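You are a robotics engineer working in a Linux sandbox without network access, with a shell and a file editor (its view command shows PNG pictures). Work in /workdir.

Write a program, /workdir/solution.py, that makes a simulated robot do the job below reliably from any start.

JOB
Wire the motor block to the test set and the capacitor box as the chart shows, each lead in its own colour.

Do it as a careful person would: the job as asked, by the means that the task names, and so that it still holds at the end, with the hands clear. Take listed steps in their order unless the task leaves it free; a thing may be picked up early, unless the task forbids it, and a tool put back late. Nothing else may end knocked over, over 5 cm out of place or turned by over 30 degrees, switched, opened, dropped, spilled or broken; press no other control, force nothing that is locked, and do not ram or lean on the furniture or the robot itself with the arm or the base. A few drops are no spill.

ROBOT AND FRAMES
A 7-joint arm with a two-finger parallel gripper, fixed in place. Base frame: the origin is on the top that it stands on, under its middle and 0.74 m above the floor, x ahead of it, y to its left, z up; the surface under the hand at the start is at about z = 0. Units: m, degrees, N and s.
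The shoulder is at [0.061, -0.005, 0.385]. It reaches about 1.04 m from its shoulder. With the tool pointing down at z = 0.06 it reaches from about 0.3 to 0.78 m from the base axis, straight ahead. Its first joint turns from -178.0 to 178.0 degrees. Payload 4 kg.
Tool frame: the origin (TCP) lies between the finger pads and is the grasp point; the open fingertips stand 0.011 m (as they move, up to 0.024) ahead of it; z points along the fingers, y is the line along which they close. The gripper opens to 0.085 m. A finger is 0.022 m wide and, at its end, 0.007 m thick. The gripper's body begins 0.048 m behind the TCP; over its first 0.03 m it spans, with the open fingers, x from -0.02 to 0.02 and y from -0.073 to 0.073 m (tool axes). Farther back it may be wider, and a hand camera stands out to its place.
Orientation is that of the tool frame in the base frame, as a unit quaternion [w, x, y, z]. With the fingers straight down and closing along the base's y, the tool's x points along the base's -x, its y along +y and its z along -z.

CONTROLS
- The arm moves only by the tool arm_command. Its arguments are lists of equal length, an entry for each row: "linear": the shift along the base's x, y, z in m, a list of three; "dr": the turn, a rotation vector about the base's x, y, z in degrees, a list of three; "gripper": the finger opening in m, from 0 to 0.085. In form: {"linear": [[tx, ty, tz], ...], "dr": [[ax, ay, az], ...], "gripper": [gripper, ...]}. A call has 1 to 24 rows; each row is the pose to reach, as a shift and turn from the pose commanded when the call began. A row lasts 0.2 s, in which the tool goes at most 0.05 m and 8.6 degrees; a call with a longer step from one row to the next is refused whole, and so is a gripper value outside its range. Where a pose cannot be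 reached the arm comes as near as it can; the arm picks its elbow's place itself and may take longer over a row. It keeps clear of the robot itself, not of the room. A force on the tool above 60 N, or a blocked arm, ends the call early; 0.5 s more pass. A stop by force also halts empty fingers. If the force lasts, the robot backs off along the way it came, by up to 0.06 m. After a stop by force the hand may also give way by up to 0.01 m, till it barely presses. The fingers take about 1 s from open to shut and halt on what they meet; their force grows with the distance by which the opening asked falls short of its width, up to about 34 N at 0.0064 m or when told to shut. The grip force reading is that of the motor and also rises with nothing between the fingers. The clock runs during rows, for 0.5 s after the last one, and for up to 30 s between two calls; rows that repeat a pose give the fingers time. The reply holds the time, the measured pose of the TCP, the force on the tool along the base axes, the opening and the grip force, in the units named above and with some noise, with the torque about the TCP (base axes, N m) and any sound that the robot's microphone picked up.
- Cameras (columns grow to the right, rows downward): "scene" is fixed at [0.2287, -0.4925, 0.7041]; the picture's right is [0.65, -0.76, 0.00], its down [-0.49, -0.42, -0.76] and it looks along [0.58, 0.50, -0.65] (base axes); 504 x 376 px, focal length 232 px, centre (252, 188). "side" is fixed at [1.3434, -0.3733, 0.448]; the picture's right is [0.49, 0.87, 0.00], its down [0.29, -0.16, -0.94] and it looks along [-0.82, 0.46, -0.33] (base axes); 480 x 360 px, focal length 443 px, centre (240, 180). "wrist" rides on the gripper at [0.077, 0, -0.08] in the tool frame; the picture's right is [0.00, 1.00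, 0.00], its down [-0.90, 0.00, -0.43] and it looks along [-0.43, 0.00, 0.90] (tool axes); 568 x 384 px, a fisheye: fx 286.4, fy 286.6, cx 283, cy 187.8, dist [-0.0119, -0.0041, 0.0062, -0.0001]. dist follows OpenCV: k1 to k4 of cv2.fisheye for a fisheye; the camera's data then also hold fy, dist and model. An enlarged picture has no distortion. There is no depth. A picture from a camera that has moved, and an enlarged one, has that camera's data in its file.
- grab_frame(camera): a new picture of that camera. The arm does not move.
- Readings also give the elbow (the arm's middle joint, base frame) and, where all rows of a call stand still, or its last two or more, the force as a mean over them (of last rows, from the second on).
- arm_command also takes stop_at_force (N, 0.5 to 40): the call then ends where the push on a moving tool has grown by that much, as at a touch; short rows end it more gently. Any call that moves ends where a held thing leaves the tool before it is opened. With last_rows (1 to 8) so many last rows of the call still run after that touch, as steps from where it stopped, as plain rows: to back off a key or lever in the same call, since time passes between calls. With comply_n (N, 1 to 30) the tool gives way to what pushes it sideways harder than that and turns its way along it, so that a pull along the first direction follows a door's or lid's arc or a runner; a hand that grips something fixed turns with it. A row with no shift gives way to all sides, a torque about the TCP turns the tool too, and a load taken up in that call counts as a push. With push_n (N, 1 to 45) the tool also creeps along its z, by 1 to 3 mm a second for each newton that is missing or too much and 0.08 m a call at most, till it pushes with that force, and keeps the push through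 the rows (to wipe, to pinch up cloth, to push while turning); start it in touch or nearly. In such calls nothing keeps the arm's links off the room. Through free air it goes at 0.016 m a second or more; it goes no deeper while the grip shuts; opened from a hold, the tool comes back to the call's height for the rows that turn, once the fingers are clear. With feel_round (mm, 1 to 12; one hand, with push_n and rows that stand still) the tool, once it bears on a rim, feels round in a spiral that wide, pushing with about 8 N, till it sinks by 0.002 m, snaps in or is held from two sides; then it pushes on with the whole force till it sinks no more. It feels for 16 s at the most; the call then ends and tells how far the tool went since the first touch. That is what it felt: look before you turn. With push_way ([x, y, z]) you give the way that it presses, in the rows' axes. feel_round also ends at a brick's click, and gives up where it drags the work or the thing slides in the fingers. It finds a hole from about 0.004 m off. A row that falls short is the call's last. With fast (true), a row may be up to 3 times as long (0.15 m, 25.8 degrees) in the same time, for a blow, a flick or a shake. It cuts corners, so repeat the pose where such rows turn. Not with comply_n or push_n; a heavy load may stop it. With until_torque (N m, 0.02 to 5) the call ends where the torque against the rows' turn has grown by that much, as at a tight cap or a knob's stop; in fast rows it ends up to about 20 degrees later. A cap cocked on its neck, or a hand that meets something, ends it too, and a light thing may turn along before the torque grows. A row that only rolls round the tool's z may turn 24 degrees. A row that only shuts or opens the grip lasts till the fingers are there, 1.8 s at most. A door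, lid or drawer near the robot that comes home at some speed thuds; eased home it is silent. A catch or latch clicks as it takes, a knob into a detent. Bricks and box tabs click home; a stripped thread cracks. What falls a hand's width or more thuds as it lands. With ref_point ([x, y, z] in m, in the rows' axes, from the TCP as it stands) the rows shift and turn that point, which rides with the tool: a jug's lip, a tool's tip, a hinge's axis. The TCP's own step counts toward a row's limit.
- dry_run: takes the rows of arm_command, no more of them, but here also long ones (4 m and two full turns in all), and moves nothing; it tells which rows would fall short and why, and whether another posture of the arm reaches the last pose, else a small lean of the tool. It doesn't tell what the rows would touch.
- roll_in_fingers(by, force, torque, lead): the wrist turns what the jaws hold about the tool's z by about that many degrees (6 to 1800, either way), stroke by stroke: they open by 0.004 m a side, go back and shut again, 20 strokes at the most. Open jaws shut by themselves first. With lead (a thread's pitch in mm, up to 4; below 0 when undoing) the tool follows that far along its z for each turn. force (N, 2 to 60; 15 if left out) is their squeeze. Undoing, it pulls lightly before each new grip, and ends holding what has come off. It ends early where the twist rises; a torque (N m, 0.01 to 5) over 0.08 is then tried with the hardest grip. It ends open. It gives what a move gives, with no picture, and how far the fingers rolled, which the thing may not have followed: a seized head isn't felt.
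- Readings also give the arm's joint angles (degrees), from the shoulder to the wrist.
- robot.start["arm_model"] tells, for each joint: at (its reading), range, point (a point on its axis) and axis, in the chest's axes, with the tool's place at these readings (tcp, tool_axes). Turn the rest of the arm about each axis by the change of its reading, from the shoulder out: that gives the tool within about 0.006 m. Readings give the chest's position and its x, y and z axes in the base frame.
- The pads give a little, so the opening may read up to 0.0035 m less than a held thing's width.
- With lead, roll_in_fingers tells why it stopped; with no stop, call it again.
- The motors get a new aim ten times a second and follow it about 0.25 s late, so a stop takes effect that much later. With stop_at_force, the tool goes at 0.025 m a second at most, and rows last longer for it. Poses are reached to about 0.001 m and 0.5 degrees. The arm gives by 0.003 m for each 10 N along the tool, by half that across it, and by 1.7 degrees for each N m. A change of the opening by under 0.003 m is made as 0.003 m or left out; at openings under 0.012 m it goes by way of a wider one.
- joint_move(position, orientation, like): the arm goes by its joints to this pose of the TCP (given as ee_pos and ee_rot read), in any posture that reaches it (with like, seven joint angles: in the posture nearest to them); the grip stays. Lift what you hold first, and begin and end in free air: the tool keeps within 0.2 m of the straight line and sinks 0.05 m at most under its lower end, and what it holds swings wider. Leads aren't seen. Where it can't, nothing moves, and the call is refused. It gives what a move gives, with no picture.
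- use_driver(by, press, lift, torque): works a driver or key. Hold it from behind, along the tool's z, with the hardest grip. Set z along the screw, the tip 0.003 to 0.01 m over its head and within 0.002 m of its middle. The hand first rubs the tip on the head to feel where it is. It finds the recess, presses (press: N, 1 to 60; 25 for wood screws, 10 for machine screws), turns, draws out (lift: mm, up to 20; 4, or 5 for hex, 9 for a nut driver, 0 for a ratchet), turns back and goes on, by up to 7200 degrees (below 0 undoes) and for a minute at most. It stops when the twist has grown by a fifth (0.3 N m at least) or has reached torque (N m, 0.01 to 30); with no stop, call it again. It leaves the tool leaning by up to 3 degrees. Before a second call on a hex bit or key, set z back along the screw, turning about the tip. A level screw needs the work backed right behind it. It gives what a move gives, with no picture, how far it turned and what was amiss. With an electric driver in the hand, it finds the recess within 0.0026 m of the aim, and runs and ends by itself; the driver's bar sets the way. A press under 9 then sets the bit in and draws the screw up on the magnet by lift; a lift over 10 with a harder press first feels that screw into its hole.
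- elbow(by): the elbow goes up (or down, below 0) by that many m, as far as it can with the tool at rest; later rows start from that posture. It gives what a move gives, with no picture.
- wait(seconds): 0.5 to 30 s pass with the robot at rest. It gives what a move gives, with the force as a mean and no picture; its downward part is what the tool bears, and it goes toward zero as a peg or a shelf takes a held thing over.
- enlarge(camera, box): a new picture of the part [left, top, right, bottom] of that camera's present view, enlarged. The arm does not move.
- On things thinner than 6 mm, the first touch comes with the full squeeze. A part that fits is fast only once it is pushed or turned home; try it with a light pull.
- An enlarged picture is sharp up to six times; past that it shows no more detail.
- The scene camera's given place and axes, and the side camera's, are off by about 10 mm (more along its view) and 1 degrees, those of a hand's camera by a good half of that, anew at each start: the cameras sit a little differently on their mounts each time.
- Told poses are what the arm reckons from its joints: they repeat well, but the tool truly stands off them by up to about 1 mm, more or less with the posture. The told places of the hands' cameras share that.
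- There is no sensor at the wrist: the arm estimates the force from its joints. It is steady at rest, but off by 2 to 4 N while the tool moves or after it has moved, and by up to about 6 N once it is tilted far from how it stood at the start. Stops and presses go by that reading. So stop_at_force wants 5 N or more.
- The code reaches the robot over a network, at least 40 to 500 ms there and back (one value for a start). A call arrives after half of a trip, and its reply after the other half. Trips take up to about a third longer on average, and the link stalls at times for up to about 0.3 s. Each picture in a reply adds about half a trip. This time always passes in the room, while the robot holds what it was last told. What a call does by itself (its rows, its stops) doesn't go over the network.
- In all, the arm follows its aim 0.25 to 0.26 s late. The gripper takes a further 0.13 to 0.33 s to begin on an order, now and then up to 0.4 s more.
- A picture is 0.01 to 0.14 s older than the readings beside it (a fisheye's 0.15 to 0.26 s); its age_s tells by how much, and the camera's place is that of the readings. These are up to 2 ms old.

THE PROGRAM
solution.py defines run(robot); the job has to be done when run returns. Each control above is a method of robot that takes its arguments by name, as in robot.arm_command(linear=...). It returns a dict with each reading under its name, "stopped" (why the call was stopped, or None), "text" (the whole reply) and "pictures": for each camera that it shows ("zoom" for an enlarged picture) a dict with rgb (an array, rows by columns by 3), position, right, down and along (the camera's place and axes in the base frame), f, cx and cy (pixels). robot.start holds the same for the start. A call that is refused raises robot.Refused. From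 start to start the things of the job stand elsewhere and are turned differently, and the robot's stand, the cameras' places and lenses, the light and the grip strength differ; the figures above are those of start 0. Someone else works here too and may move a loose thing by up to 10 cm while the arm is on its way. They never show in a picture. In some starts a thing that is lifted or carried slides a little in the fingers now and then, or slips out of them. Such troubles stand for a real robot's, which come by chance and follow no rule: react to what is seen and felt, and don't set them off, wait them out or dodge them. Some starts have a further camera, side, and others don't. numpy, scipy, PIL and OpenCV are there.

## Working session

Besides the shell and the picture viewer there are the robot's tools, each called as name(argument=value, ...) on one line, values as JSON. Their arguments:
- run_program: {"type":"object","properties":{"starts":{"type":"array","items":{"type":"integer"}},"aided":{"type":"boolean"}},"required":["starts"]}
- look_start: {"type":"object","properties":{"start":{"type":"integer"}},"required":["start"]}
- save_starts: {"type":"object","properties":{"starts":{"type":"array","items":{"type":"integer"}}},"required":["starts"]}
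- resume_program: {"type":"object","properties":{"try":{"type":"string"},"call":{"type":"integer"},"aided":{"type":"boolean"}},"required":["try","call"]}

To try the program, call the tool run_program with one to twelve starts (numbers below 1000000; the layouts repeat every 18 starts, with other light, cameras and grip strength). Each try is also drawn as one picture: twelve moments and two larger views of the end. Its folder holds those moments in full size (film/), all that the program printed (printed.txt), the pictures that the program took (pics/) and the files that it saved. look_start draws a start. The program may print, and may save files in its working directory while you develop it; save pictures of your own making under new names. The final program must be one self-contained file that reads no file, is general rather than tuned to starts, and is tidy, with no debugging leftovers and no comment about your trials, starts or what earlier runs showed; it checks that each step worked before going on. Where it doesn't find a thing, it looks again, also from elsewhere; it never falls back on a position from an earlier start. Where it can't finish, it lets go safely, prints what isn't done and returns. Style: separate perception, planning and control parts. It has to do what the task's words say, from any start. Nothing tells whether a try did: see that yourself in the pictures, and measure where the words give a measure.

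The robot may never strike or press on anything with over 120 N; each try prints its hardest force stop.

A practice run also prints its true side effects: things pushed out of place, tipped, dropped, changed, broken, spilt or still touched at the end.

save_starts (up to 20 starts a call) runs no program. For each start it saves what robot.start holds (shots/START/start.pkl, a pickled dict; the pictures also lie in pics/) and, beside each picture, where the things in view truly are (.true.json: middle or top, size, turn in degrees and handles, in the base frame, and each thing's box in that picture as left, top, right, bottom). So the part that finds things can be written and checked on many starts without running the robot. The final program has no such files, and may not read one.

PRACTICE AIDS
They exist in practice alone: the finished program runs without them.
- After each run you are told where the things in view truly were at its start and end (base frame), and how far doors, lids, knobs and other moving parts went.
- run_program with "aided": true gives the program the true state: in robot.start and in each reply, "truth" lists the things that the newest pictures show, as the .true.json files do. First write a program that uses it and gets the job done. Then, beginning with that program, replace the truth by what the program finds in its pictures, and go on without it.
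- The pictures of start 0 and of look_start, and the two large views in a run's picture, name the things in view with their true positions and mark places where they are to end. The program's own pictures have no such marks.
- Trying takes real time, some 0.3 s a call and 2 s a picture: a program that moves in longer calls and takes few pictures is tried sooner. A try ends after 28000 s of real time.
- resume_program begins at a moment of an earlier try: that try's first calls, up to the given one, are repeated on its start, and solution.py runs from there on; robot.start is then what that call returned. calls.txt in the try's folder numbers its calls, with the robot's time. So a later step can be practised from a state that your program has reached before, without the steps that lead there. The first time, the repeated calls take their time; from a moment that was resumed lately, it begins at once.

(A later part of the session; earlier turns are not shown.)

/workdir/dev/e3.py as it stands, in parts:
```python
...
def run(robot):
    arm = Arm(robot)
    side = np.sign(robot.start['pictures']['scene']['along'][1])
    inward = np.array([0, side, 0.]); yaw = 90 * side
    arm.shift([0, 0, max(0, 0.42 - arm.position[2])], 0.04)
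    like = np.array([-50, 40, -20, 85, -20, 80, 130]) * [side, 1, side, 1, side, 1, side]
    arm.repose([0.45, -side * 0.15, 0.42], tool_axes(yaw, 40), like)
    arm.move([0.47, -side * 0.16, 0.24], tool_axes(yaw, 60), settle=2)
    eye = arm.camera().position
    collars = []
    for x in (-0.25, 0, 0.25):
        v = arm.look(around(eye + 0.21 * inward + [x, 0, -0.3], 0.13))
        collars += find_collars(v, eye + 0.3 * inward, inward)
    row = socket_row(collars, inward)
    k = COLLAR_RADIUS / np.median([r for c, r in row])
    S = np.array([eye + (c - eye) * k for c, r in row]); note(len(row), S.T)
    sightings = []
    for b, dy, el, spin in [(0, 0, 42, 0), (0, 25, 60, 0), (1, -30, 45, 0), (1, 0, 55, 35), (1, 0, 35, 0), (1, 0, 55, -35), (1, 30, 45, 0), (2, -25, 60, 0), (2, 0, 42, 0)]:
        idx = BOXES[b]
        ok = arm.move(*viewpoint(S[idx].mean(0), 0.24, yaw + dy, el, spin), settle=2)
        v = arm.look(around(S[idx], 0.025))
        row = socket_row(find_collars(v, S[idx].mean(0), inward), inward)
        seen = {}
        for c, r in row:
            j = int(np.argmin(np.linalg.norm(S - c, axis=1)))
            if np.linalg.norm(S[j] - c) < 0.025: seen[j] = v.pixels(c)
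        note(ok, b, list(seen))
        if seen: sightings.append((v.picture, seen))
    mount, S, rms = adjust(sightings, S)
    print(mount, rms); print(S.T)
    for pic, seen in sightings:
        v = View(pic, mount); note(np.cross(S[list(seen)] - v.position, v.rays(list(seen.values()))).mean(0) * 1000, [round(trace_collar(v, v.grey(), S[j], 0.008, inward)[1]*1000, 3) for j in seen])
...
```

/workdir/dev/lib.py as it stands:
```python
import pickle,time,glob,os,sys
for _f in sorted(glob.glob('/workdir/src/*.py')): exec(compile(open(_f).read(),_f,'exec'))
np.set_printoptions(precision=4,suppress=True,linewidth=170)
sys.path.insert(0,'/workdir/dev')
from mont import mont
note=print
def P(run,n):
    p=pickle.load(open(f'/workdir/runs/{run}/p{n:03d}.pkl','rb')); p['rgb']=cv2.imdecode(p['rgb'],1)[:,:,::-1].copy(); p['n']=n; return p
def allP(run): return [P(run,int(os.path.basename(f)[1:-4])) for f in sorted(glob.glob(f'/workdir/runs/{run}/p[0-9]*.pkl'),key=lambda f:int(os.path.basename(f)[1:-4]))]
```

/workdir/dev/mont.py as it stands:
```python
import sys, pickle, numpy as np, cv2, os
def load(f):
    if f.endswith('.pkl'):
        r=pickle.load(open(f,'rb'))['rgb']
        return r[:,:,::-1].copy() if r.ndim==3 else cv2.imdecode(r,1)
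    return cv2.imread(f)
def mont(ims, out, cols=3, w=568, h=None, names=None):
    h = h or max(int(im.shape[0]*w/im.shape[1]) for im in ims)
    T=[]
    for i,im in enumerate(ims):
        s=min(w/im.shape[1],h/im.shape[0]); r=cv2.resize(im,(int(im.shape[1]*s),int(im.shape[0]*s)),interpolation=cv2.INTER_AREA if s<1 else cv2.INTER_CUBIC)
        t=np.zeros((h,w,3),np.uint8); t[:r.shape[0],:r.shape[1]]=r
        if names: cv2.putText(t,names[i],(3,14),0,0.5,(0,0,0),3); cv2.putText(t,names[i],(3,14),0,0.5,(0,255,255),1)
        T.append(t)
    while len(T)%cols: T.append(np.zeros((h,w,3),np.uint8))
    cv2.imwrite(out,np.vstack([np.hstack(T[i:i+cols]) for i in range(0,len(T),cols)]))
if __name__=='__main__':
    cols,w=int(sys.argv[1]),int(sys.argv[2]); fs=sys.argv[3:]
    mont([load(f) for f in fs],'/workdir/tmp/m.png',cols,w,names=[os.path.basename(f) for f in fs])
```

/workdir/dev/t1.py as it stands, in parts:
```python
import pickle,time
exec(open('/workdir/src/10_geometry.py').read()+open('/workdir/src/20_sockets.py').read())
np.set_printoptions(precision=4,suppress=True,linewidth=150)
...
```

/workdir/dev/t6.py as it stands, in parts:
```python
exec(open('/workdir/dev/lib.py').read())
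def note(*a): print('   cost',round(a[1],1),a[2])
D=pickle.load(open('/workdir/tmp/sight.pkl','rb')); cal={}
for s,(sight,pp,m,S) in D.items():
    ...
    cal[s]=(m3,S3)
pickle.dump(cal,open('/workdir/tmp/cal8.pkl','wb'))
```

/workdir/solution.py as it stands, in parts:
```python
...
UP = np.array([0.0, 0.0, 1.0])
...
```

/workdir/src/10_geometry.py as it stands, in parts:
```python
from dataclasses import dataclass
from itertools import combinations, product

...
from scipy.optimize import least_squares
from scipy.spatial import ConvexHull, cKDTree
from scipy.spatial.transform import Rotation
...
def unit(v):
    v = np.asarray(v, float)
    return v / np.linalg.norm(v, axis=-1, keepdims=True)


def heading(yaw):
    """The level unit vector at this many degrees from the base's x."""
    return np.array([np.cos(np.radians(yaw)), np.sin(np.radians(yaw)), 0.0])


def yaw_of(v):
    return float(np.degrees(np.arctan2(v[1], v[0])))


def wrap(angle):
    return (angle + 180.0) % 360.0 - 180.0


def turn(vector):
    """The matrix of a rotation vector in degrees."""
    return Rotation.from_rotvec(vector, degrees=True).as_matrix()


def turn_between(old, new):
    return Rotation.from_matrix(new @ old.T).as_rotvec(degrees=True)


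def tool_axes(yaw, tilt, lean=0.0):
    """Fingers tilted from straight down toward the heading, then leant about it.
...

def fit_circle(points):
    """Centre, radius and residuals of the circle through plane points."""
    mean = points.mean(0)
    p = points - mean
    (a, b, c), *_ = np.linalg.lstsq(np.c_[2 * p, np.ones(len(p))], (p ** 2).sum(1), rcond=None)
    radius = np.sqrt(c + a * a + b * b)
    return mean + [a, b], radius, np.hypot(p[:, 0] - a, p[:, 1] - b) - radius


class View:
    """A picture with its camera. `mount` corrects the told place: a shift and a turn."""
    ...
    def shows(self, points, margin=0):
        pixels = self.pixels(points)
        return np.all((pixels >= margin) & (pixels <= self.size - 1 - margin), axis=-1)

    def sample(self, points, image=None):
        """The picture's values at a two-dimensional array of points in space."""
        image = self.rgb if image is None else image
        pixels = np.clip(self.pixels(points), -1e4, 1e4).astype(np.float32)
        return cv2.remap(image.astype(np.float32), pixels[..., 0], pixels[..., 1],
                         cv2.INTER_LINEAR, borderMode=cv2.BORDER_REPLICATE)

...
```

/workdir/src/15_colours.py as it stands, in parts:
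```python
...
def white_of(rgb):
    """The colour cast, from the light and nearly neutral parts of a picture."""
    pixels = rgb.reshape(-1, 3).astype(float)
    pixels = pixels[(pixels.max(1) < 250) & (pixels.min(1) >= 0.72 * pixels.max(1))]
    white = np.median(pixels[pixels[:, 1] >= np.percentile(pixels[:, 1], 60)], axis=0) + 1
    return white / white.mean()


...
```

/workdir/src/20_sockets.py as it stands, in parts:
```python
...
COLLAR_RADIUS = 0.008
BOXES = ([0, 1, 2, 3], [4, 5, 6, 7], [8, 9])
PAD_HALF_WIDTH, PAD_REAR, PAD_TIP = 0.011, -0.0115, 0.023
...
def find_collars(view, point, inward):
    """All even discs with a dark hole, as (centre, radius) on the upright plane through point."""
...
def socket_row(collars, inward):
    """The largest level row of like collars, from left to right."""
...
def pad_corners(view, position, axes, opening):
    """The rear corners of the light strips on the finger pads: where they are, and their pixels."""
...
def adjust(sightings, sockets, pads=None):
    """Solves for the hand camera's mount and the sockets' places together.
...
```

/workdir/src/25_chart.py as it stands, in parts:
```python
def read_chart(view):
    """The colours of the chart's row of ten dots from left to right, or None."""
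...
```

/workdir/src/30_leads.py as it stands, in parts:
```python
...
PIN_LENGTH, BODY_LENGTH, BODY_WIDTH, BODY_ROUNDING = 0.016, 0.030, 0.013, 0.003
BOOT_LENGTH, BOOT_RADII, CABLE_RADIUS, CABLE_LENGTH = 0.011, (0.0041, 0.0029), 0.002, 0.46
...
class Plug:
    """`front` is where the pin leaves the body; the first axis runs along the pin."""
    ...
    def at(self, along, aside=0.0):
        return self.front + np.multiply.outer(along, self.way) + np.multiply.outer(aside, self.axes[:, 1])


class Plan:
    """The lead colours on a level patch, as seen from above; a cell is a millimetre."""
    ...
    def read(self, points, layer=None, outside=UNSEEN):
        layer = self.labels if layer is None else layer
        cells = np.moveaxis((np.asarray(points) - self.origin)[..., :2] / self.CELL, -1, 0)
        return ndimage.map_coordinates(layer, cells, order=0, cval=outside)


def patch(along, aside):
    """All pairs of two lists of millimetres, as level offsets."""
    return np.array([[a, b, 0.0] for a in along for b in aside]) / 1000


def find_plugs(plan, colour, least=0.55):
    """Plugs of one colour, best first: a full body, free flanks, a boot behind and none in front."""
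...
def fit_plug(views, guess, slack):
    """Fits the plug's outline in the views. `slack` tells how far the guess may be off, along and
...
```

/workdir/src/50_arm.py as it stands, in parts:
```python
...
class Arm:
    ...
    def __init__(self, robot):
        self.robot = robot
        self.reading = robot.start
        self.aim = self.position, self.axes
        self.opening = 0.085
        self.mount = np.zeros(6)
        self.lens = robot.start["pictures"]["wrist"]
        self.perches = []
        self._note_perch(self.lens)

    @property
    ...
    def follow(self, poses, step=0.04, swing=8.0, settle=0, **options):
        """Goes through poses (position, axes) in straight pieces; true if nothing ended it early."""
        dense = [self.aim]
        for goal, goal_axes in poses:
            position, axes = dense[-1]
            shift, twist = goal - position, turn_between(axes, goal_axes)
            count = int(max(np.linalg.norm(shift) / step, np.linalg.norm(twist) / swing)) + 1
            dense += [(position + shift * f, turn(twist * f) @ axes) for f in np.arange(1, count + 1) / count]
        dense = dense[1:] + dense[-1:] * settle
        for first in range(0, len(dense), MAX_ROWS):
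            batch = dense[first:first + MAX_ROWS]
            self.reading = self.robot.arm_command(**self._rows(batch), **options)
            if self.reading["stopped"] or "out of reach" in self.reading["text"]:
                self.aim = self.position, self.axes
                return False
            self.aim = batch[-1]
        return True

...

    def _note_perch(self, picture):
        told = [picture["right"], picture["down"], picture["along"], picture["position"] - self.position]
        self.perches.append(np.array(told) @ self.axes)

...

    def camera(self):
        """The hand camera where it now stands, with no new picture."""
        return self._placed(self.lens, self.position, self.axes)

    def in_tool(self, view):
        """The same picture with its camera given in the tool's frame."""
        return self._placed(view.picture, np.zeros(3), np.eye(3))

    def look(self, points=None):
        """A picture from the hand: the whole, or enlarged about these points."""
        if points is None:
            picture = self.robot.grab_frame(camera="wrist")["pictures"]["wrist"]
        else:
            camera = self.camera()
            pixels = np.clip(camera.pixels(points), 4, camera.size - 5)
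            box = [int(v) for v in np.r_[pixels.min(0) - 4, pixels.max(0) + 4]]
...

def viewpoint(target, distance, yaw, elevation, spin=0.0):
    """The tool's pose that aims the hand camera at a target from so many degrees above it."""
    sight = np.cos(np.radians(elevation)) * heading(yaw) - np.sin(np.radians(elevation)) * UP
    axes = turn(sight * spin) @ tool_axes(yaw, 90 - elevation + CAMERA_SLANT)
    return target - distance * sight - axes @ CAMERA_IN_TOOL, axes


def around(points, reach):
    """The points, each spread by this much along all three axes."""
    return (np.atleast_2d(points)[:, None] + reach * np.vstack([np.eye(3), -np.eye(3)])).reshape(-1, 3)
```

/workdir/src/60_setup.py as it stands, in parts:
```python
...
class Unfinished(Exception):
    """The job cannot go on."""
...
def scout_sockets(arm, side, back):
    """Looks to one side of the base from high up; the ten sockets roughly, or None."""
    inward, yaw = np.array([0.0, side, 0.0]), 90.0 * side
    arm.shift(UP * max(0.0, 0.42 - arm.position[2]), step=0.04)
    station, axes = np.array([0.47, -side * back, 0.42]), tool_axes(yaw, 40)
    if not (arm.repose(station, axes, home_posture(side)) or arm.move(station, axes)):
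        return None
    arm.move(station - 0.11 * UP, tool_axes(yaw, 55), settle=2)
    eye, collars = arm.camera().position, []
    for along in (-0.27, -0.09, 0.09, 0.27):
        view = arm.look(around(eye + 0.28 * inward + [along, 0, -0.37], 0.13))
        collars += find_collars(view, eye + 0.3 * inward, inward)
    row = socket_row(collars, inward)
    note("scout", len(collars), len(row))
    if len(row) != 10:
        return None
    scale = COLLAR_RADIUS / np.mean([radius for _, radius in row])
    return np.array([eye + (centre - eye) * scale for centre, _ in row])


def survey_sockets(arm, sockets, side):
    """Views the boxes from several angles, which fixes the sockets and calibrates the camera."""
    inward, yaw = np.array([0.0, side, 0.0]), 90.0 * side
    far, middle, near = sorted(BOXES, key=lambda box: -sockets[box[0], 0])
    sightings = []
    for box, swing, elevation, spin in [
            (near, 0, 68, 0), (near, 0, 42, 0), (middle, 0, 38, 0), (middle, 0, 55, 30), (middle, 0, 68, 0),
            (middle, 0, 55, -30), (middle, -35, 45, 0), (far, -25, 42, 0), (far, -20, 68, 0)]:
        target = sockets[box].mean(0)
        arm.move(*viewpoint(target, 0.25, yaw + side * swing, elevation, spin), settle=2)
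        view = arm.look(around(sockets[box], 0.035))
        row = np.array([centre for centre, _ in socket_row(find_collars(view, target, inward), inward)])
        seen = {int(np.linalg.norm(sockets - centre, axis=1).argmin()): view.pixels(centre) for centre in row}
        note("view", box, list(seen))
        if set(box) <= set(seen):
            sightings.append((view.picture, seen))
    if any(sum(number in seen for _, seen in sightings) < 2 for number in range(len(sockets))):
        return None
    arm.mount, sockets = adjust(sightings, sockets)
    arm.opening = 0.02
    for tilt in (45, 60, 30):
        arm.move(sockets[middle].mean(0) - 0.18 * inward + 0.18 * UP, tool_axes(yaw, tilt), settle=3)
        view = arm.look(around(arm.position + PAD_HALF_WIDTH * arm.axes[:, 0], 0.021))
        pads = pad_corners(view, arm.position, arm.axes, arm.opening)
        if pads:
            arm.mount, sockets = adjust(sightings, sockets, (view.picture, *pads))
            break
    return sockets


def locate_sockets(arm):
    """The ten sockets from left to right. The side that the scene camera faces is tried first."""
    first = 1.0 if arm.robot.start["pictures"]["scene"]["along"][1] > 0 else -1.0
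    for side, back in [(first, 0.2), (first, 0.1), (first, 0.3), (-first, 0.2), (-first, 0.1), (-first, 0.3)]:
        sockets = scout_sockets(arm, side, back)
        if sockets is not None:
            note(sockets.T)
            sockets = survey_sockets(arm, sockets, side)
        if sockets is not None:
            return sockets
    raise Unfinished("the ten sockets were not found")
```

View /workdir/tmp/m.png

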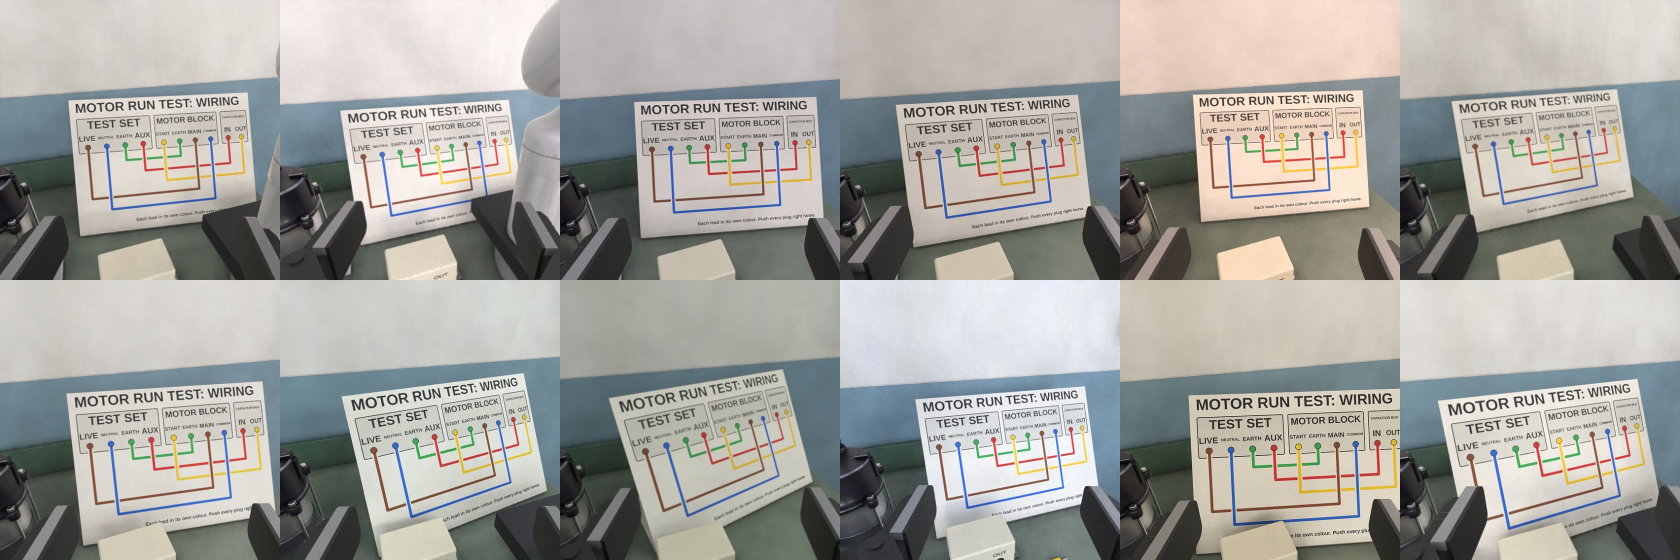

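```bash
cd /workdir && cat > /tmp/a.py <<'E'
exec(open('/workdir/dev/lib.py').read())
cal=pickle.load(open('/workdir/tmp/cal8.pkl','rb')); D=pickle.load(open('/workdir/tmp/sight.pkl','rb')); ims=[]
for s in (11,12):
    m,S=cal[s]; inward=unit(np.cross(UP,S[-1]-S[0])); right=np.cross(inward,UP)
    u=np.arange(-0.06,0.62,0.0004); z=np.arange(0.15,-0.01,-0.0004)
    pts=S[0]*[1,1,0]+u[None,:,None]*right+z[:,None,None]*UP
    im=np.zeros(pts.shape,np.uint8)
    for p,_ in D[s][0][:4]:
        v=View(p,m); k=v.shows(pts,20); im[k]=v.sample(pts)[k][:,::-1]
    for a in range(-60,620,10):
        x=int((a/1000+0.06)/0.0004); cv2.line(im,(x,330),(x,345),(0,0,255),1)
        if a%20==0: cv2.putText(im,str(a),(x-12,325),0,0.4,(0,0,255))
    for a in range(0,150,10):
        y=int((0.15-a/1000)/0.0004)
        for x in (300,900,1400): cv2.line(im,(x,y),(x+15,y),(0,0,255),1); cv2.putText(im,str(a),(x+16,y+4),0,0.4,(0,0,255))
    ims.append(im); print(((S-S[0])@right*1000).round())
cv2.imwrite('/workdir/tmp/m.png',np.vstack(ims))
def note(*a): print('   cost',round(a[1],1),a[2])
for s in (2,15,10):
  sight,pp,m,S=D[s]; R=Rotation.from_quat(np.roll(pp['ee_rot'],-1)).as_matrix(); m,S=cal[s]
  pads=pad_corners(View(pp,m),np.array(pp['ee_pos']),R,pp['gap'])
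  for k in (0.99,1,1.01):
    print(s,k,end=''); adjust([({**p,'f':p['f']*k},x) for p,x in sight],S,({**pp,'f':pp['f']*k},*pads))
E
python3 /tmp/a.py
```

```text
[  0.  48.  96. 144. 248. 294. 340. 386. 491. 543.]
[  0.  48.  96. 144. 248. 294. 340. 387. 491. 543.]
2 0.99   cost 34.5 [ 0.0038  0.0051 -0.0126  0.064   0.7238 -0.102 ]
2 1   cost 21.8 [ 0.0039  0.0051 -0.0137  0.0748  0.6985 -0.0982]
2 1.01   cost 24.9 [ 0.0039  0.0051 -0.0148  0.0718  0.6857 -0.1016]
15 0.99   cost 26.1 [-0.0008 -0.0025  0.0006 -0.2023  0.103   0.5681]
15 1   cost 20.7 [-0.0009 -0.0023 -0.0004 -0.0359  0.0949  0.5642]
15 1.01   cost 35.0 [-0.0011 -0.002  -0.0015  0.1264  0.1265  0.5595]
10 0.99   cost 20.8 [ 0.0007 -0.0065  0.0006 -0.4693  0.1632  0.6492]
10 1   cost 20.7 [ 0.0007 -0.0062 -0.0004 -0.3106  0.162   0.6476]
10 1.01   cost 38.1 [ 0.0006 -0.006  -0.0015 -0.1764  0.1645  0.6441]
```

View /workdir/tmp/m.png

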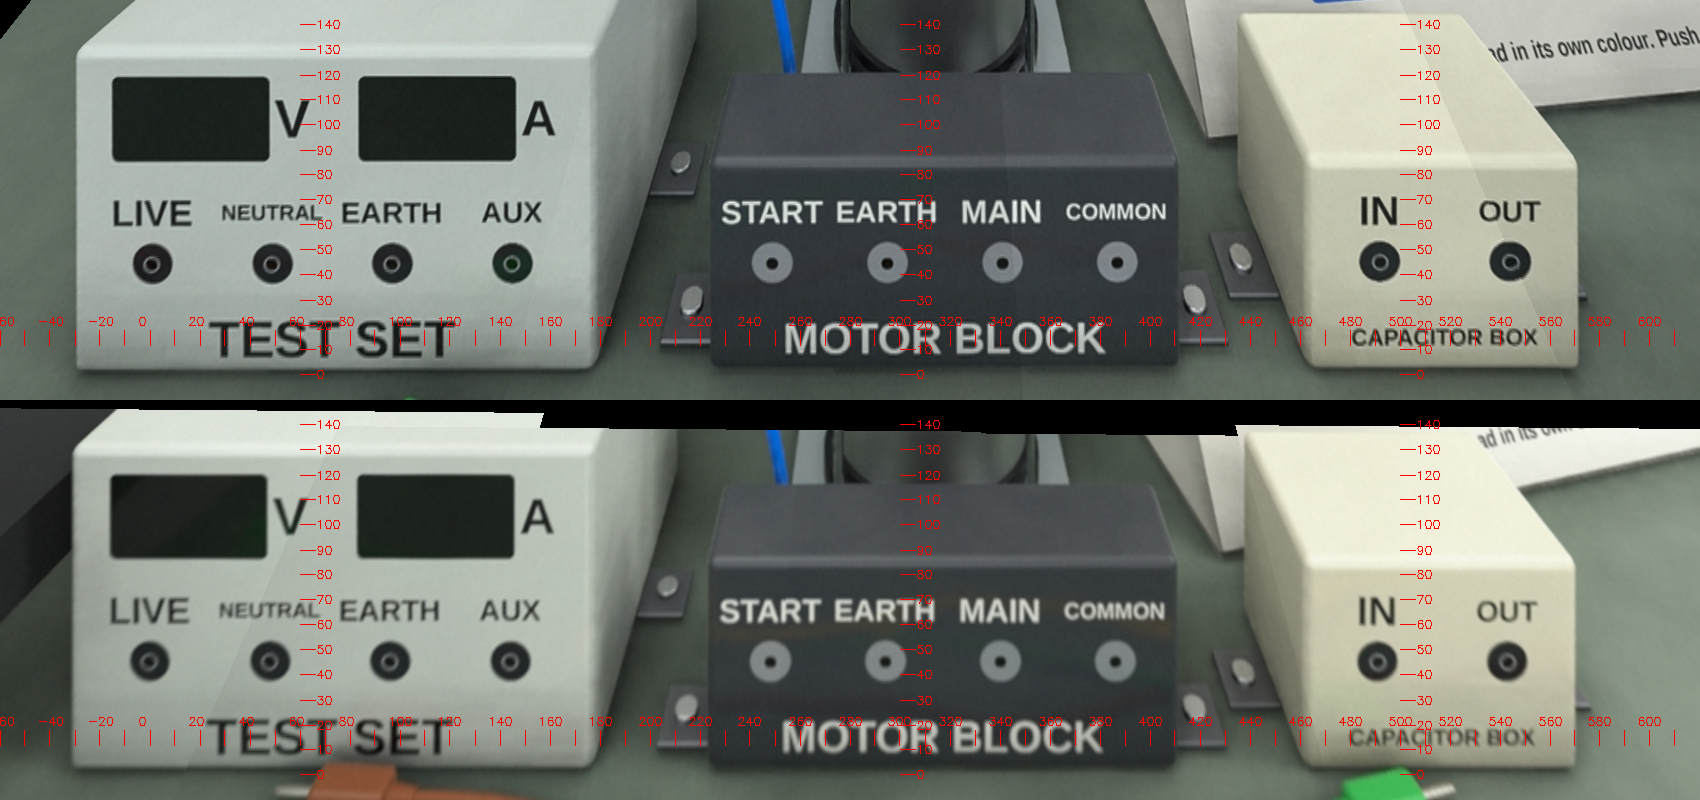

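```bash
cd /workdir
ls src; cat src/25_chart.py | head -5; sed -n 1,12p runs/005_start0/log.txt | cut -c1-250; python3 - <<'E'
import pickle
s=pickle.load(open('/workdir/shots/0/start.pkl','rb'))
print({k:v for k,v in s.items() if k not in('pictures',)})
E
```

```text
10_geometry.py
15_colours.py
20_sockets.py
25_chart.py
30_leads.py
50_arm.py
60_setup.py
def read_chart(view):
    """The colours of the chart's row of ten dots from left to right, or None."""
    labels, dots = labels_of(view), []
    spokes = np.array([heading(angle)[:2] for angle in range(0, 360, 15)])
    for colour in range(len(COLOURS)):
  [1] arm_c t=0.8 p=[0.4417, 0.249, 0.4205] F=[0.3, 0.8, 0.4] g=0.0851 q=[15, 22, -26, 78, 9, 81, 138] 
  [2] joint t=5.0 p=[0.4692, -0.2002, 0.4202] F=[-0.3, -1.3, -0.7] g=0.0851 q=[-63, 44, -43, 61, -6, 101, 114] 
  [3] arm_c t=6.7 p=[0.4707, -0.1996, 0.3099] F=[-0.57, -0.6, -0.69] g=0.0851 q=[-65, 60, -42, 64, -9, 96, 121] 
  [4] pic
  [5] pic
  [6] pic
  [7] pic
scout 18 10
[[0.1745 0.2229 0.2711 0.3193 0.4227 0.4683 0.5138 0.5594 0.6624 0.7132]
 [0.1373 0.1373 0.1373 0.1373 0.1373 0.1373 0.1373 0.1373 0.1373 0.1373]
 [0.0446 0.045  0.0455 0.046  0.0478 0.0482 0.0487 0.0491 0.0501 0.0507]]
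  [8] arm_c t=10.8 p=[0.246, 0.0503, 0.1663] F=[-0.25, -0.48, -1.53] g=0.0851 q=[-74, 54, -42, 141, -6, 25, 132] 
{'stopped': None, 'text': 't: 0.0\nee_pos: [0.4416, 0.249, 0.3824]\nee_rot: [0.0, 0.001, 1.0, 0.0]\nft_force: [0.0, 0.0, 0.0]\nft_torque: [0.0, 0.0, 0.0]\nfinger_gap: 0.0851\nfinger_force: 0.1\njoint angles: [15.9, 23.6, -25.7, 83.6, 10.3, 75.1, 137.6]\nelbow: [0.2211, 0.0389, 0.7721]\nchest position: [-0.0002, -0.0002, 0.3847]\nchest axes: [[1.0, -0.0004, 0.0], [0.0004, 1.0, 0.0], [0.0, 0.0, 1.0]]', 't': 0.0, 'ee_pos': [0.4416, 0.249, 0.3824], 'ee_rot': [0.0, 0.001, 1.0, 0.0], 'ft_force': [0.0, 0.0, 0.0], 'ft_torque': [0.0, 0.0, 0.0], 'finger_gap': 0.0851, 'finger_force': 0.1, 'joint angles': [15.9, 23.6, -25.7, 83.6, 10.3, 75.1, 137.6], 'elbow': [0.2211, 0.0389, 0.7721], 'chest position': [-0.0002, -0.0002, 0.3847], 'chest axes': [[1.0, -0.0004, 0.0], [0.0004, 1.0, 0.0], [0.0, 0.0, 1.0]], 'arm_model': {'at': [15.85, 23.59, -25.7, 83.63, 10.35, 75.14, 137.61], 'range': [[-175.0, 175.0], [-126.0, 126.0], [-175.0, 175.0], [2.0, 145.0], [-175.0, 175.0], [-117.0, 117.0], [-175.0, 175.0]], 'point': [[0.06, 0.0, -0.1283], [0.0615, -0.0052, 0.0], [0.1442, 0.0117, 0.1928], [0.2212, 0.0395, 0.3867], [0.3661, 0.18, 0.3344], [0.4416, 0.2491, 0.3072], [0.4415, 0.2492, 0.1397]], 'axis': [[0.0, 0.0, 1.0], [-0.2732, 0.962, 0.0], [-0.3849, -0.1093, -0.9164], [-0.6285, 0.7582, 0.1736], [-0.7144, -0.651, 0.2566], [-0.6735, 0.7392, 0.0], [0.0001, 0.0002, 1.0]], 'slides': [False, False, False, False, False, False, False], 'tcp': [0.4415, 0.2492, -0.0023], 'tool_axes': [[-1.0, 0.0008, 0.0002], [0.0008, 1.0, -0.0002], [-0.0001, -0.0002, -1.0]]}}
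```

```bash
cd /workdir && cat >> src/30_leads.py <<'E'
def nearest_plug(view, guess, within):
    """The plug of the guess's colour that a close view shows next to it, or None."""
    plan = Plan([view], around(guess.middle, within + 0.035), guess.middle[2])
    plugs = [plug for plug in find_plugs(plan, guess.colour, least=0.45)
             if np.linalg.norm(plug.middle - guess.middle) < within]
    return plugs[0] if plugs else None


def plug_in_stereo(views, guess):
    """The full pose of a plug from two close views, or None."""
    plugs = [nearest_plug(view, guess, 0.03) for view in views]
    if plugs[-1] is None:
        return None
    rough = plugs[-1]
    if plugs[0] is not None:
        first, second = (plug.middle - view.position for plug, view in zip(plugs, views))
        shares, *_ = np.linalg.lstsq(np.c_[first, -second], views[1].position - views[0].position, rcond=None)
        rough.front = rough.front + second * (np.clip(shares[1], 0.7, 1.05) - 1)
    plug = fit_plug(views, rough, np.array([0.005, 0.005, 0.01, 20, 20, 8]))
    return plug if plug.score > 0.5 else None


def plug_in_view(view, guess, slack):
    """The pose of a plug that should be near the guess, from one close view, or None."""
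    plug = fit_plug([view], guess, slack)
    rough = nearest_plug(view, guess, 0.02) if plug.score < 0.9 else None
    if rough is not None:
        plug = max(plug, fit_plug([view], Plug(guess.colour, rough.front, guess.axes), slack), key=lambda p: p.score)
    return plug if plug.score > 0.55 else None


def cable_spine(plan, colour):
    """Points a few millimetres apart along the middle of a lead, and its direction (either way) at each."""
    cloud = plan.points[plan.labels == colour]
    tree, taken, points, ways = cKDTree(cloud), np.zeros(len(cloud), bool), [], []
    for index, seed in enumerate(cloud):
        if taken[index]:
            continue
        middle = cloud[tree.query_ball_point(seed, 0.008)].mean(0)
        piece = cloud[tree.query_ball_point(middle, 0.012)]
        taken[tree.query_ball_point(middle, 0.005)] = True
        if len(piece) > 25:
            points.append(middle)
            ways.append(np.linalg.svd(piece - piece.mean(0), full_matrices=False)[2][0])
    return np.reshape(points, (-1, 3)), np.reshape(ways, (-1, 3))


def run_from(source, points):
    """How far each point of a spine is from the source, along the lead and across its hidden parts."""
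    nodes = np.vstack([source, points])
    gaps = np.linalg.norm((nodes[:, None] - nodes)[..., :2], axis=-1) + 1e-6
    allowed = gaps < 0.04
    allowed[0] = gaps[0] < gaps[0, 1:].min() + 0.005
    return dijkstra((gaps + 2 * np.maximum(gaps - 0.02, 0)) * allowed, indices=0)[1:]


E
sed -i 's/^from scipy.spatial import ConvexHull/from scipy.sparse.csgraph import dijkstra\nfrom scipy.spatial import ConvexHull/' src/10_geometry.py
cat > src/40_planning.py <<'E'
# ======================================================================
# Planning: free room for the hand
# ======================================================================

BOX_SIZES = ((0.031, 0.037, 0.13), (0.025, 0.026, 0.085), (0.030, 0.029, 0.085))  # left, right, height
STAND = np.array([[[-0.2, -0.22, 0.068], [0.122, 0.22, 0.102]], [[-0.2, -0.06, 0.0], [0.112, 0.06, 0.45]],
                  [[-0.2, -0.11, 0.0], [0.09, 0.11, 0.07]]])
HEEL = np.array([-PAD_HALF_WIDTH, 0.0, PAD_TIP])  # the pads' lowest corner when the fingers are tilted
GRIP_TILT, GRIP_BACK, GRIP_BELOW = 45.0, 0.021, 0.0045
PLUG_OPENING, CABLE_OPENING, WIDE_OPENING = 0.022, 0.016, 0.085
HOVER, CARRY_HEIGHT, STANDOFF = 0.07, 0.08, 0.006


def ring(x, y, z, spacing):
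    """Points round a rectangle in the tool's frame; x and y are its spans."""
    xs, ys = (np.linspace(*span, int((span[1] - span[0]) / spacing) + 2) for span in (x, y))
    return [(a, b, z) for a, b in [*product(xs, y), *product(x, ys)]]


@lru_cache
def hand_points(opening):
    """The outline of fingers, gripper, cameras and wrist in the tool's frame."""
    points = []
    for z in np.linspace(PAD_TIP, -0.08, 14):
        across = np.interp(z, [-0.055, -0.02, -0.01, 0.0, 0.014, PAD_TIP],
                           np.r_[0.066 + 0.08 * opening, opening / 2 + np.array([0.03, 0.02, 0.013, 0.013, 0.007])])
        deep = np.interp(z, [-0.02, -0.005], [0.02, PAD_HALF_WIDTH])
        points += ring((-deep, deep), (-across, across), z, 0.011)
    for x, across, near, far in [((-0.072, -0.04), 0.026, 0.075, 0.15), ((0.055, 0.112), 0.024, 0.07, 0.125),
                                 ((0.03, 0.085), 0.046, 0.14, 0.19), ((-0.04, 0.04), 0.042, 0.08, 0.24),
                                 ((-0.055, 0.055), 0.055, 0.24, 0.37)]:
        for z in np.linspace(-near, -far, 5):
            points += ring(x, (-across, across), z, 0.03)
    return np.array(points)


def box_distance(points, boxes):
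    """The least distance from any point to any box, given as its two extreme corners."""
    outside = np.maximum(np.maximum(boxes[:, 0] - points[:, None], points[:, None] - boxes[:, 1]), 0)
    return np.sqrt((outside ** 2).sum(-1).min())


class Bench:
    """The row of boxes. Its own coordinates run to the right, out from the faces, and up."""

    def __init__(self, sockets):
        self.sockets = sockets
        self.inward = unit(np.cross(UP, sockets[-1] - sockets[0]))
        self.right = np.cross(self.inward, UP)
        self.yaw = yaw_of(self.inward)
        self.origin = sockets.mean(0) * [1, 1, 0]
        self.frame = np.column_stack([self.right, -self.inward, UP])
        self.wanted = []
        self.filled = set()
        along = self.local(sockets)[:, 0]
        boxes = [[[along[box[0]] - left, -0.17, 0], [along[box[-1]] + right, 0, height]]
                 for box, (left, right, height) in zip(BOXES, BOX_SIZES)]
        lugs = [[along[4] - 0.046, -0.17, 0], [along[7] + 0.046, -0.007, 0.007]]
        motor = [[along[4] - 0.05, -0.25, 0], [along[7], -0.04, 0.31]]
        chart = [[[along[7], -0.4, 0], [1, -0.06, 0.28]], [[along[9] + 0.06, -0.4, 0], [1, -0.005, 0.28]]]
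        self.fixtures = np.array(boxes + [lugs, motor] + chart)

    def local(self, points):
        return (np.asarray(points) - self.origin) @ self.frame

    def place(self, along, out, height=0.0):
        return self.origin + self.frame @ [along, out, height]

    def out(self, points):
        return self.local(points)[..., 1]

    def seated(self, socket, short=0.0):
        """The plug that belongs in a socket, this far short of home."""
        return Plug(self.wanted[socket], self.sockets[socket] - short * self.inward, turn(self.yaw * UP))

    def open_sockets(self, colour):
        return [socket for socket, wanted in enumerate(self.wanted) if wanted == colour and socket not in self.filled]

    def room(self, poses, opening, held=None):
        """The least distance between the hand, on its way through these poses, and what is fixed."""
        shape = hand_points(opening)
        if held is not None:
            shape = np.vstack([shape, held.at(np.array([PIN_LENGTH, 0.0]))])
        plugs = [self.local(self.sockets[socket]) + [[-0.008, 0, -0.008], [0.008, 0.045, 0.008]]
                 for socket in self.filled]
        boxes = np.array([*self.fixtures, *plugs])
        clouds = (position + shape @ axes.T for position, axes in in_steps(poses, 0.02, 10.0))
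        return min(min(box_distance(self.local(cloud), boxes), box_distance(cloud, STAND)) for cloud in clouds)

    def route(self, start, goal, opening):
        """Poses that take the empty hand over the leads and clear of what is fixed."""
        least = min(0.02, self.room([start], opening), self.room([goal], opening)) - 0.002
        for height in (0.13, 0.18, 0.24, 0.3, 0.38):
            over = [(raised(position, height), axes) for position, axes in (start, goal)]
            if self.room(over, opening) > max(least, 0.003):
                break
        return over + [goal]


def raised(position, height):
    return np.r_[position[:2], max(position[2], height)]


# ======================================================================
# Planning: taking a plug to its socket
# ======================================================================

def grip_pose(plug, floor=0.002):
    """The tool's pose that holds a plug from behind and above, the pads no lower than `floor`."""
    axes = tool_axes(yaw_of(plug.way), GRIP_TILT + np.degrees(np.arcsin(plug.way[2])))
    return raised(plug.at(-GRIP_BACK) - GRIP_BELOW * UP, floor) - axes @ HEEL, axes


def in_hand(plug, position, axes):
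    return Plug(plug.colour, (plug.front - position) @ axes, axes.T @ plug.axes, plug.score)


def in_room(held, position, axes):
    return Plug(held.colour, position + axes @ held.front, axes @ held.axes, held.score)


def pose_for(held, goal):
    """The tool's pose that brings a held plug level to the goal's place and heading."""
    axes = tool_axes(yaw_of(goal.way), np.degrees(np.arctan2(held.way[2], held.way[0])))
    return goal.front - axes @ held.front, axes


def carry_route(bench, start, held, goal):
    """A low way for a held plug from the tool's pose `start` to the goal, or None."""
    end = pose_for(held, goal)
    height = end[0][2] - goal.front[2] + CARRY_HEIGHT
    first, last = [(raised(position, height), axes) for position, axes in (start, end)]
    halfway = turn(turn_between(first[1], last[1]) / 2) @ first[1]
    for bulge in (0.0, 0.03, 0.06, 0.1):
        poses = [first, ((first[0] + last[0]) / 2 - bulge * bench.inward, halfway),
                 (last[0] - 0.01 * bench.inward, last[1]), end]
        if bench.room([start] + poses, BODY_WIDTH, held) > 0.003:
            return poses
    return None


def clutter(plan, plug):
    """Whether something lies on a plug or another plug is in the fingers' way, and whether a cable is."""
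    def labels(along, aside):
        return plan.read(plug.front + patch(along, aside) @ plug.axes.T)

    top = labels(range(-28, -1), range(-3, 4))
    flanks = patch(range(-34, -4), [*range(-19, -9), *range(10, 20)])
    bodies = np.any([ndimage.binary_opening(plan.labels == colour, np.ones((8, 8)))
                     for colour in range(len(COLOURS)) if colour != plug.colour], axis=0)
    crowded = plan.read(plug.front + flanks @ plug.axes.T, bodies.astype(int), 0).sum() > 12
    covered = np.sum((top >= 0) & (top != plug.colour)) > 14
    return covered or crowded, np.sum(labels(range(-30, -11), [*range(-20, -9), *range(10, 21)]) >= 0) > 8


def can_take(bench, plug, margin=0.004):
    """Whether the hand has room to come down on a plug, and a fair way to turn it to the boxes."""
    position, axes = grip_pose(plug)
    return (abs(wrap(yaw_of(plug.way) - bench.yaw)) < 135 and abs(plug.way[2]) < 0.5
            and bench.room([(position, axes), (position + (HOVER + 0.01) * UP, axes)], PLUG_OPENING) > margin)


@dataclass
class End:
    """A loose end of a lead. Where its plug is hidden, `plug` stands for the last that shows of it."""
    plug: Plug
    socket: int
    seen: bool
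    spine: np.ndarray
    ways: np.ndarray


def loose_ends(bench, plan, colour):
    """The ends of a lead that are still to be plugged in, each with the socket on its own side."""
    sockets = bench.open_sockets(colour)
    spine, ways = cable_spine(plan, colour)
    if not sockets or len(spine) < 5:
        return []
    plugs = find_plugs(plan, colour)[:len(sockets)]
    seen = len(plugs)
    while len(plugs) < len(sockets):
        known = plugs + [bench.seated(socket) for socket in bench.filled if bench.wanted[socket] == colour]
        run = run_from(known[-1].middle if known else np.median(spine, axis=0), spine)
        last = spine[np.argmax(np.where(np.isfinite(run), run, 0))]
        axes = turn(yaw_of(last - spine[np.linalg.norm(spine - last, axis=1) < 0.04].mean(0)) * UP)
        plugs.append(Plug(colour, last + 0.015 * axes[:, 0], axes))
    order = np.argsort([plug.middle @ bench.right for plug in plugs])
    return [End(plugs[k], socket, k < seen, spine, ways) for k, socket in zip(order, sockets)]


def next_end(bench, plan, setbacks):
    """The end to deal with now: those that plugged leads would shut in come first, then
    lead by lead from the boxes outward. An end that has given trouble waits for the others."""
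    def urgency(end):
        shut_in = end.seen and bench.out(end.plug.middle) < 0.08 and not can_take(bench, end.plug)
        begun = len(bench.open_sockets(end.plug.colour)) == 1
        awkward = not end.seen or clutter(plan, end.plug)[0]
        slack = abs((end.plug.middle - bench.origin) @ bench.right)
        return (np.median(bench.out(end.spine)) - 0.3 * shut_in - 0.15 * begun + 0.12 * awkward - 0.03 * slack
                + 0.06 * setbacks[end.socket])

    ends = [end for colour in range(len(COLOURS)) for end in loose_ends(bench, plan, colour)]
    return min(ends, key=urgency, default=None)


# ======================================================================
# Planning: drawing an awkward end into the open
# ======================================================================

def pinch_pose(point, yaw, tilt):
    """The tool's pose with the pads' lowest corners on the bench, either side of a point."""
    axes = tool_axes(yaw, tilt)
    return point * [1, 1, 0] - axes @ HEEL, axes


def pinch_is_free(plan, colour, point, yaw):
    labels = plan.read(point + patch(range(-10, 19, 2), range(-16, 17, 2)) @ turn(yaw * UP).T)
    return np.sum((labels >= 0) & (labels != colour)) < 2


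def pinches(bench, plan, end, tried):
    """Where and how the cable can be pinched, best first: (point, run from the plug, way to it, yaw, tilt)."""
    run = run_from(end.plug.front, end.spine)
    options = []
    for point, way, distance in zip(end.spine, end.ways, run):
        if not 0.058 < distance < 0.3:
            continue
        close = np.linalg.norm(end.spine - point, axis=1) < 0.02
        way = way * (1 if (distance - run[close]) @ (end.spine[close] - point) @ way > 0 else -1)
        stale = sum(np.linalg.norm(point - old) < 0.015 for old in tried)
        for back, skew, tilt in product((0, 180), (0, -22, 22, -45, 45), (15, 30, 45)):
            yaw = yaw_of(way) + back + skew
            twist = abs(wrap(yaw - bench.yaw))
            cost = distance + 0.0008 * abs(skew) + 0.0003 * abs(tilt - 25) + 0.001 * max(twist - 90, 0) + 0.08 * stale
            if twist < 125:
                options.append((cost, point, distance, way, yaw, tilt))
    for _, point, distance, way, yaw, tilt in sorted(options, key=lambda option: option[0]):
        position, axes = pinch_pose(point, yaw, tilt)
        if (pinch_is_free(plan, end.plug.colour, point, yaw) and bench.room([(position, axes)], CABLE_OPENING) > 0.005
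                and bench.room([(position, axes), (position + HOVER * UP, axes)], CABLE_OPENING) > 0.005):
            yield point, distance, way, yaw, tilt


def drag_route(bench, plan, end, pinch):
    """Poses that take a pinched cable to where its plug will lie free and easy to take, or None."""
    point, distance, way, yaw, tilt = pinch
    colour = end.plug.colour
    free = ndimage.distance_transform_edt((plan.labels < 0) | (plan.labels == colour)) * plan.CELL
    anchors = [bench.seated(socket).at(-BODY_LENGTH - BOOT_LENGTH) for socket in bench.filled
               if bench.wanted[socket] == colour]
    along, now = bench.local(end.plug.front)[0], wrap(yaw_of(way) - bench.yaw)
    options = []
    for shift, out, angle in product(np.arange(-0.2, 0.21, 0.02), np.arange(0.09, 0.2, 0.012), range(-100, 101, 20)):
        plug = Plug(colour, bench.place(along + shift, out, BODY_WIDTH / 2), turn((bench.yaw + angle) * UP))
        goal = plug.at(-distance)
        move = (goal - point) * [1, 1, 0]
        if (abs(angle - now) > 90 or np.linalg.norm(plug.middle - end.plug.middle) < 0.03
                or not 0.06 < bench.out(goal) < 0.22 or not 0.25 < np.linalg.norm(plug.middle) < 0.85
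                or any(np.linalg.norm(goal - anchor) > CABLE_LENGTH - distance for anchor in anchors)):
            continue
        space = plan.read(plug.at(np.linspace(-0.04, 0.01, 6)), free, 0).min()
        cost = (-min(space, 0.035) - 0.5 * min(plan.read(goal[None], free, 0)[0], 0.02) + 0.12 * np.linalg.norm(move)
                + 0.0001 * abs(angle - now) + 0.15 * abs(out - 0.13))
        options.append((cost, plug, goal))
    start = pinch_pose(point, yaw, tilt)
    back = 180 * (heading(yaw) @ way < 0)
    lift = min(0.015 + 0.3 * distance, HOVER) * UP
    for _, plug, goal in sorted(options, key=lambda option: option[0])[:150]:
        position, axes = pinch_pose(goal, yaw_of(plug.way) + back, tilt)
        poses = [(start[0] + lift, start[1]), (0.5 * (start[0] + position) + lift, start[1]),
                 (position + lift, axes), (position + 0.005 * UP, axes)]
        if can_take(bench, plug, 0.02) and bench.room(poses, CABLE_OPENING) > 0.004:
            return poses
    return None


E
python3 - <<'E'
s=open('/workdir/src/10_geometry.py').read()
s=s.replace("from itertools import","from functools import lru_cache\nfrom itertools import").replace("combinations, product","combinations, islice, product").replace("from dataclasses","from collections import Counter\nfrom dataclasses")
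s=s.replace('''def fit_circle(''','''def in_steps(poses, step, swing):
    """Poses (position, axes) filled in so that none is over `step` or `swing` degrees from the last."""
    dense = poses[:1]
    for (position, axes), (goal, goal_axes) in zip(poses, poses[1:]):
        shift, twist = goal - position, turn_between(axes, goal_axes)
        count = int(max(np.linalg.norm(shift) / step, np.linalg.norm(twist) / swing)) + 1
        dense += [(position + shift * f, turn(twist * f) @ axes) for f in np.arange(1, count + 1) / count]
    return dense


def fit_circle(''')
open('/workdir/src/10_geometry.py','w').write(s)

s=open('/workdir/src/50_arm.py').read()
a=s.index("        dense = [self.aim]\n"); b=s.index("        dense = dense[1:]")
s=s[:a]+"        dense = in_steps([self.aim, *poses], step, swing)\n"+s[b:]
a=s.index("    def _note_perch"); b=s.index("def viewpoint")
s=s[:a]+'''    def camera(self):
        """The hand camera where it now stands, with no new picture."""
        right, down, along, offset = self.perch @ self.axes.T
        return View({**self.lens, "right": right, "down": down, "along": along, "position": self.position + offset},
                    self.mount)

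    def look(self, points):
        """A picture from the hand, enlarged about these points."""
        camera = self.camera()
        pixels = np.clip(camera.pixels(points), 8, camera.size - 9)
        box = [int(v) for v in np.r_[pixels.min(0) - 6, pixels.max(0) + 6]]
        return View(self.robot.enlarge(camera="wrist", box=box)["pictures"]["zoom"], self.mount, self.white)


'''+s[b:]
s=s.replace('''        self.mount = np.zeros(6)
        self.lens = robot.start["pictures"]["wrist"]
        self.perches = []
        self._note_perch(self.lens)
''','''        self.mount, self.white = np.zeros(6), np.ones(3)
        self.lens = lens = robot.start["pictures"]["wrist"]
        self.perch = np.array([lens["right"], lens["down"], lens["along"], lens["position"] - self.position]) @ self.axes
''').replace("self.opening = 0.085","self.opening = WIDE_OPENING")
open('/workdir/src/50_arm.py','w').write(s)

s=open('/workdir/src/60_setup.py').read()
s=s.replace('''    """Looks to one side of the base from high up; the ten sockets roughly, or None."""''','''    """Looks to one side of the base from high up; the ten sockets roughly and their sightings, or None."""''')
a=s.index("    eye, collars = arm"); b=s.index("def survey_sockets")
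s=s[:a]+'''    eye = arm.camera().position
    views = [arm.look(around(eye + 0.28 * inward + [along, 0, -0.37], 0.13)) for along in (-0.27, -0.09, 0.09, 0.27)]
    found = [find_collars(view, eye + 0.3 * inward, inward) for view in views]
    row = socket_row(sum(found, []), inward)
    note("scout", len(row))
    if len(row) != 10:
        return None
    sightings = [(view.picture, {number: view.pixels(centre) for centre, _ in collars
                                 for number, (place, radius) in enumerate(row)
                                 if np.linalg.norm(centre - place) < radius / 2})
                 for view, collars in zip(views, found)]
    scale = COLLAR_RADIUS / np.mean([radius for _, radius in row])
    return np.array([eye + (centre - eye) * scale for centre, _ in row]), [pair for pair in sightings if pair[1]]


'''+s[b:]
s=s.replace("def survey_sockets(arm, sockets, side):","def survey_sockets(arm, side, sockets, sightings):").replace("    sightings = []\n    for box","    for box")
s=s.replace("arm.axes, arm.opening)","arm.axes, arm.gap)")
a=s.index("        sockets = scout_sockets"); b=s.index("    raise Unfinished")
s=s[:a]+'''        scouted = scout_sockets(arm, side, back)
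        sockets = survey_sockets(arm, side, *scouted) if scouted else None
        if sockets is not None:
            return sockets
'''+s[b:]
s=s.rstrip()+'''


def study_chart(arm, bench):
    """Looks round behind the boxes for the chart; the colour that it gives each socket."""
    for along, swing, distance in [(0.42, -22, 0.5), (0.42, -30, 0.42), (0.55, -40, 0.55), (0.28, -10, 0.48),
                                   (0.0, 0, 0.5), (-0.3, 20, 0.5), (-0.5, 35, 0.55)]:
        target = bench.place(along, -0.2, 0.1)
        pose = viewpoint(target, distance, bench.yaw + swing, 30)
        if bench.room([pose], arm.opening) < 0.02:
            continue
        arm.follow(bench.route(arm.aim, pose, arm.opening), settle=2)
        view = arm.look(around(target + 0.04 * UP, 0.24))
        arm.white = view.white = white_of(view.rgb)
        colours = read_chart(view)
        if colours:
            return colours
    raise Unfinished("the chart could not be read")


'''
open('/workdir/src/60_setup.py','w').write(s)
E
grep -h -i -E "feel|snap" runs/00[567]_start0/log.txt | cut -c1-520 | head -8; cat dev/e5.py
```

```text
  [12] arm_c t=59.9 p=[0.6643, 0.1217, 0.0646] F=[-9.15, -21.29, 3.04] g=0.0131 q=[-23, 77, -34, 64, -12, 52, 110] heard: snap 
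feel ([0.664, 0.132, 0.045], 90) [-1.22 -8.07  0.3 ]
def true_plug(robot, colour, far):
    T = robot.truth
    P = sorted([np.array(t['centre']) for t in T if t['name'] == colour + ' test plug'], key=lambda c: c[0])[-1 if far else 0]
    E = min([np.array(c) for t in T if t['name'] == colour + ' test lead' for c in t['corners']], key=lambda c: np.linalg.norm(c - P))
    return P, unit((P - E) * [1, 1, 0])

def run(robot):
    robot.start['pictures'] = robot.grab_frame(camera='wrist')['pictures']
    arm = Arm(robot); arm.opening = 0
    arm.mount = np.array([-0.006,-0.008,0.0049,-0.3421,0.5885,0.3473]); S = np.array([0.6649,0.1489,0.0456]); inward = np.array([0,1.,0])
    def st(*a):
        arm.look(around(S - 0.025 * inward, 0.036)); note(*a, [(t['centre'], t['tilt']) for t in robot.truth if t['name'] == 'red test plug'][-1], arm.force)
    R0 = arm.aim[1]; p0 = np.array([0.6642, 0.1002, 0.064]); tip = np.array([0.0183, 0, 0.0454]); T = p0 + R0 @ tip
    for dx, dz, pitch in [(0, 0, 0), (0, 0.003, 0), (0, -0.003, 0), (0.003, 0, 0), (0, .0045, 0), (0, 0, 8), (0, 0, -8), (0, 0, 15), (0, 0, 22)]:
        R = turn([pitch, 0, 0]) @ R0; p = T + [dx, 0, dz] - R @ tip
        arm.move(p, R, step=0.004, settle=1); st('before', dx, dz, pitch)
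        arm.shift(0.018 * inward, step=0.003, settle=2); st('   after')
        arm.shift(-0.035 * inward, step=0.004, settle=2)
    arm.move(p0 + [0, 0.003, 0.0045], R0, step=0.004)
    arm.shift(np.zeros(3), settle=10, push_n=12, push_way=[0, 1, 0], feel_round=6); st('feel')
    arm.shift(np.zeros(3), settle=2); st('still'); arm.shift(-0.001 * inward, settle=2); st('back1'); note(arm.aim[0])
    arm.shift(-0.035 * inward, step=0.004, settle=2); note(arm.aim[0])
    arm.aim = arm.position, arm.axes
    arm.move([0.7, 0.06, 0.03], tool_axes(40, 45)); arm.grip(0.025); arm.shift(0.08 * UP)
    for c, yaw, tilt in [([0.755, 0.128, 0], 50, 45), ([0.745, 0.003, 0], 0, 20)]:
        R = tool_axes(yaw, tilt); G = c - R @ [-0.011, 0, 0.023]; arm.opening = 0.02
        arm.move(G + 0.05 * UP, R, settle=1); arm.look(around(c, 0.05))
        for z in (0.003, 0.001, -0.001, -0.003): arm.move(G + z * UP, R, step=0.01, settle=3)
        arm.grip(0); arm.look(around(c, 0.05)); arm.shift(0.05 * UP, step=0.02, settle=1); arm.look(); robot.enlarge(camera='side', box=[200, 170, 400, 320])
        arm.shift([0.03, -0.06, 0], step=0.02); arm.shift(-0.042 * UP, step=0.02); arm.grip(0.02); arm.shift(0.08 * UP, settle=1); arm.look()
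```

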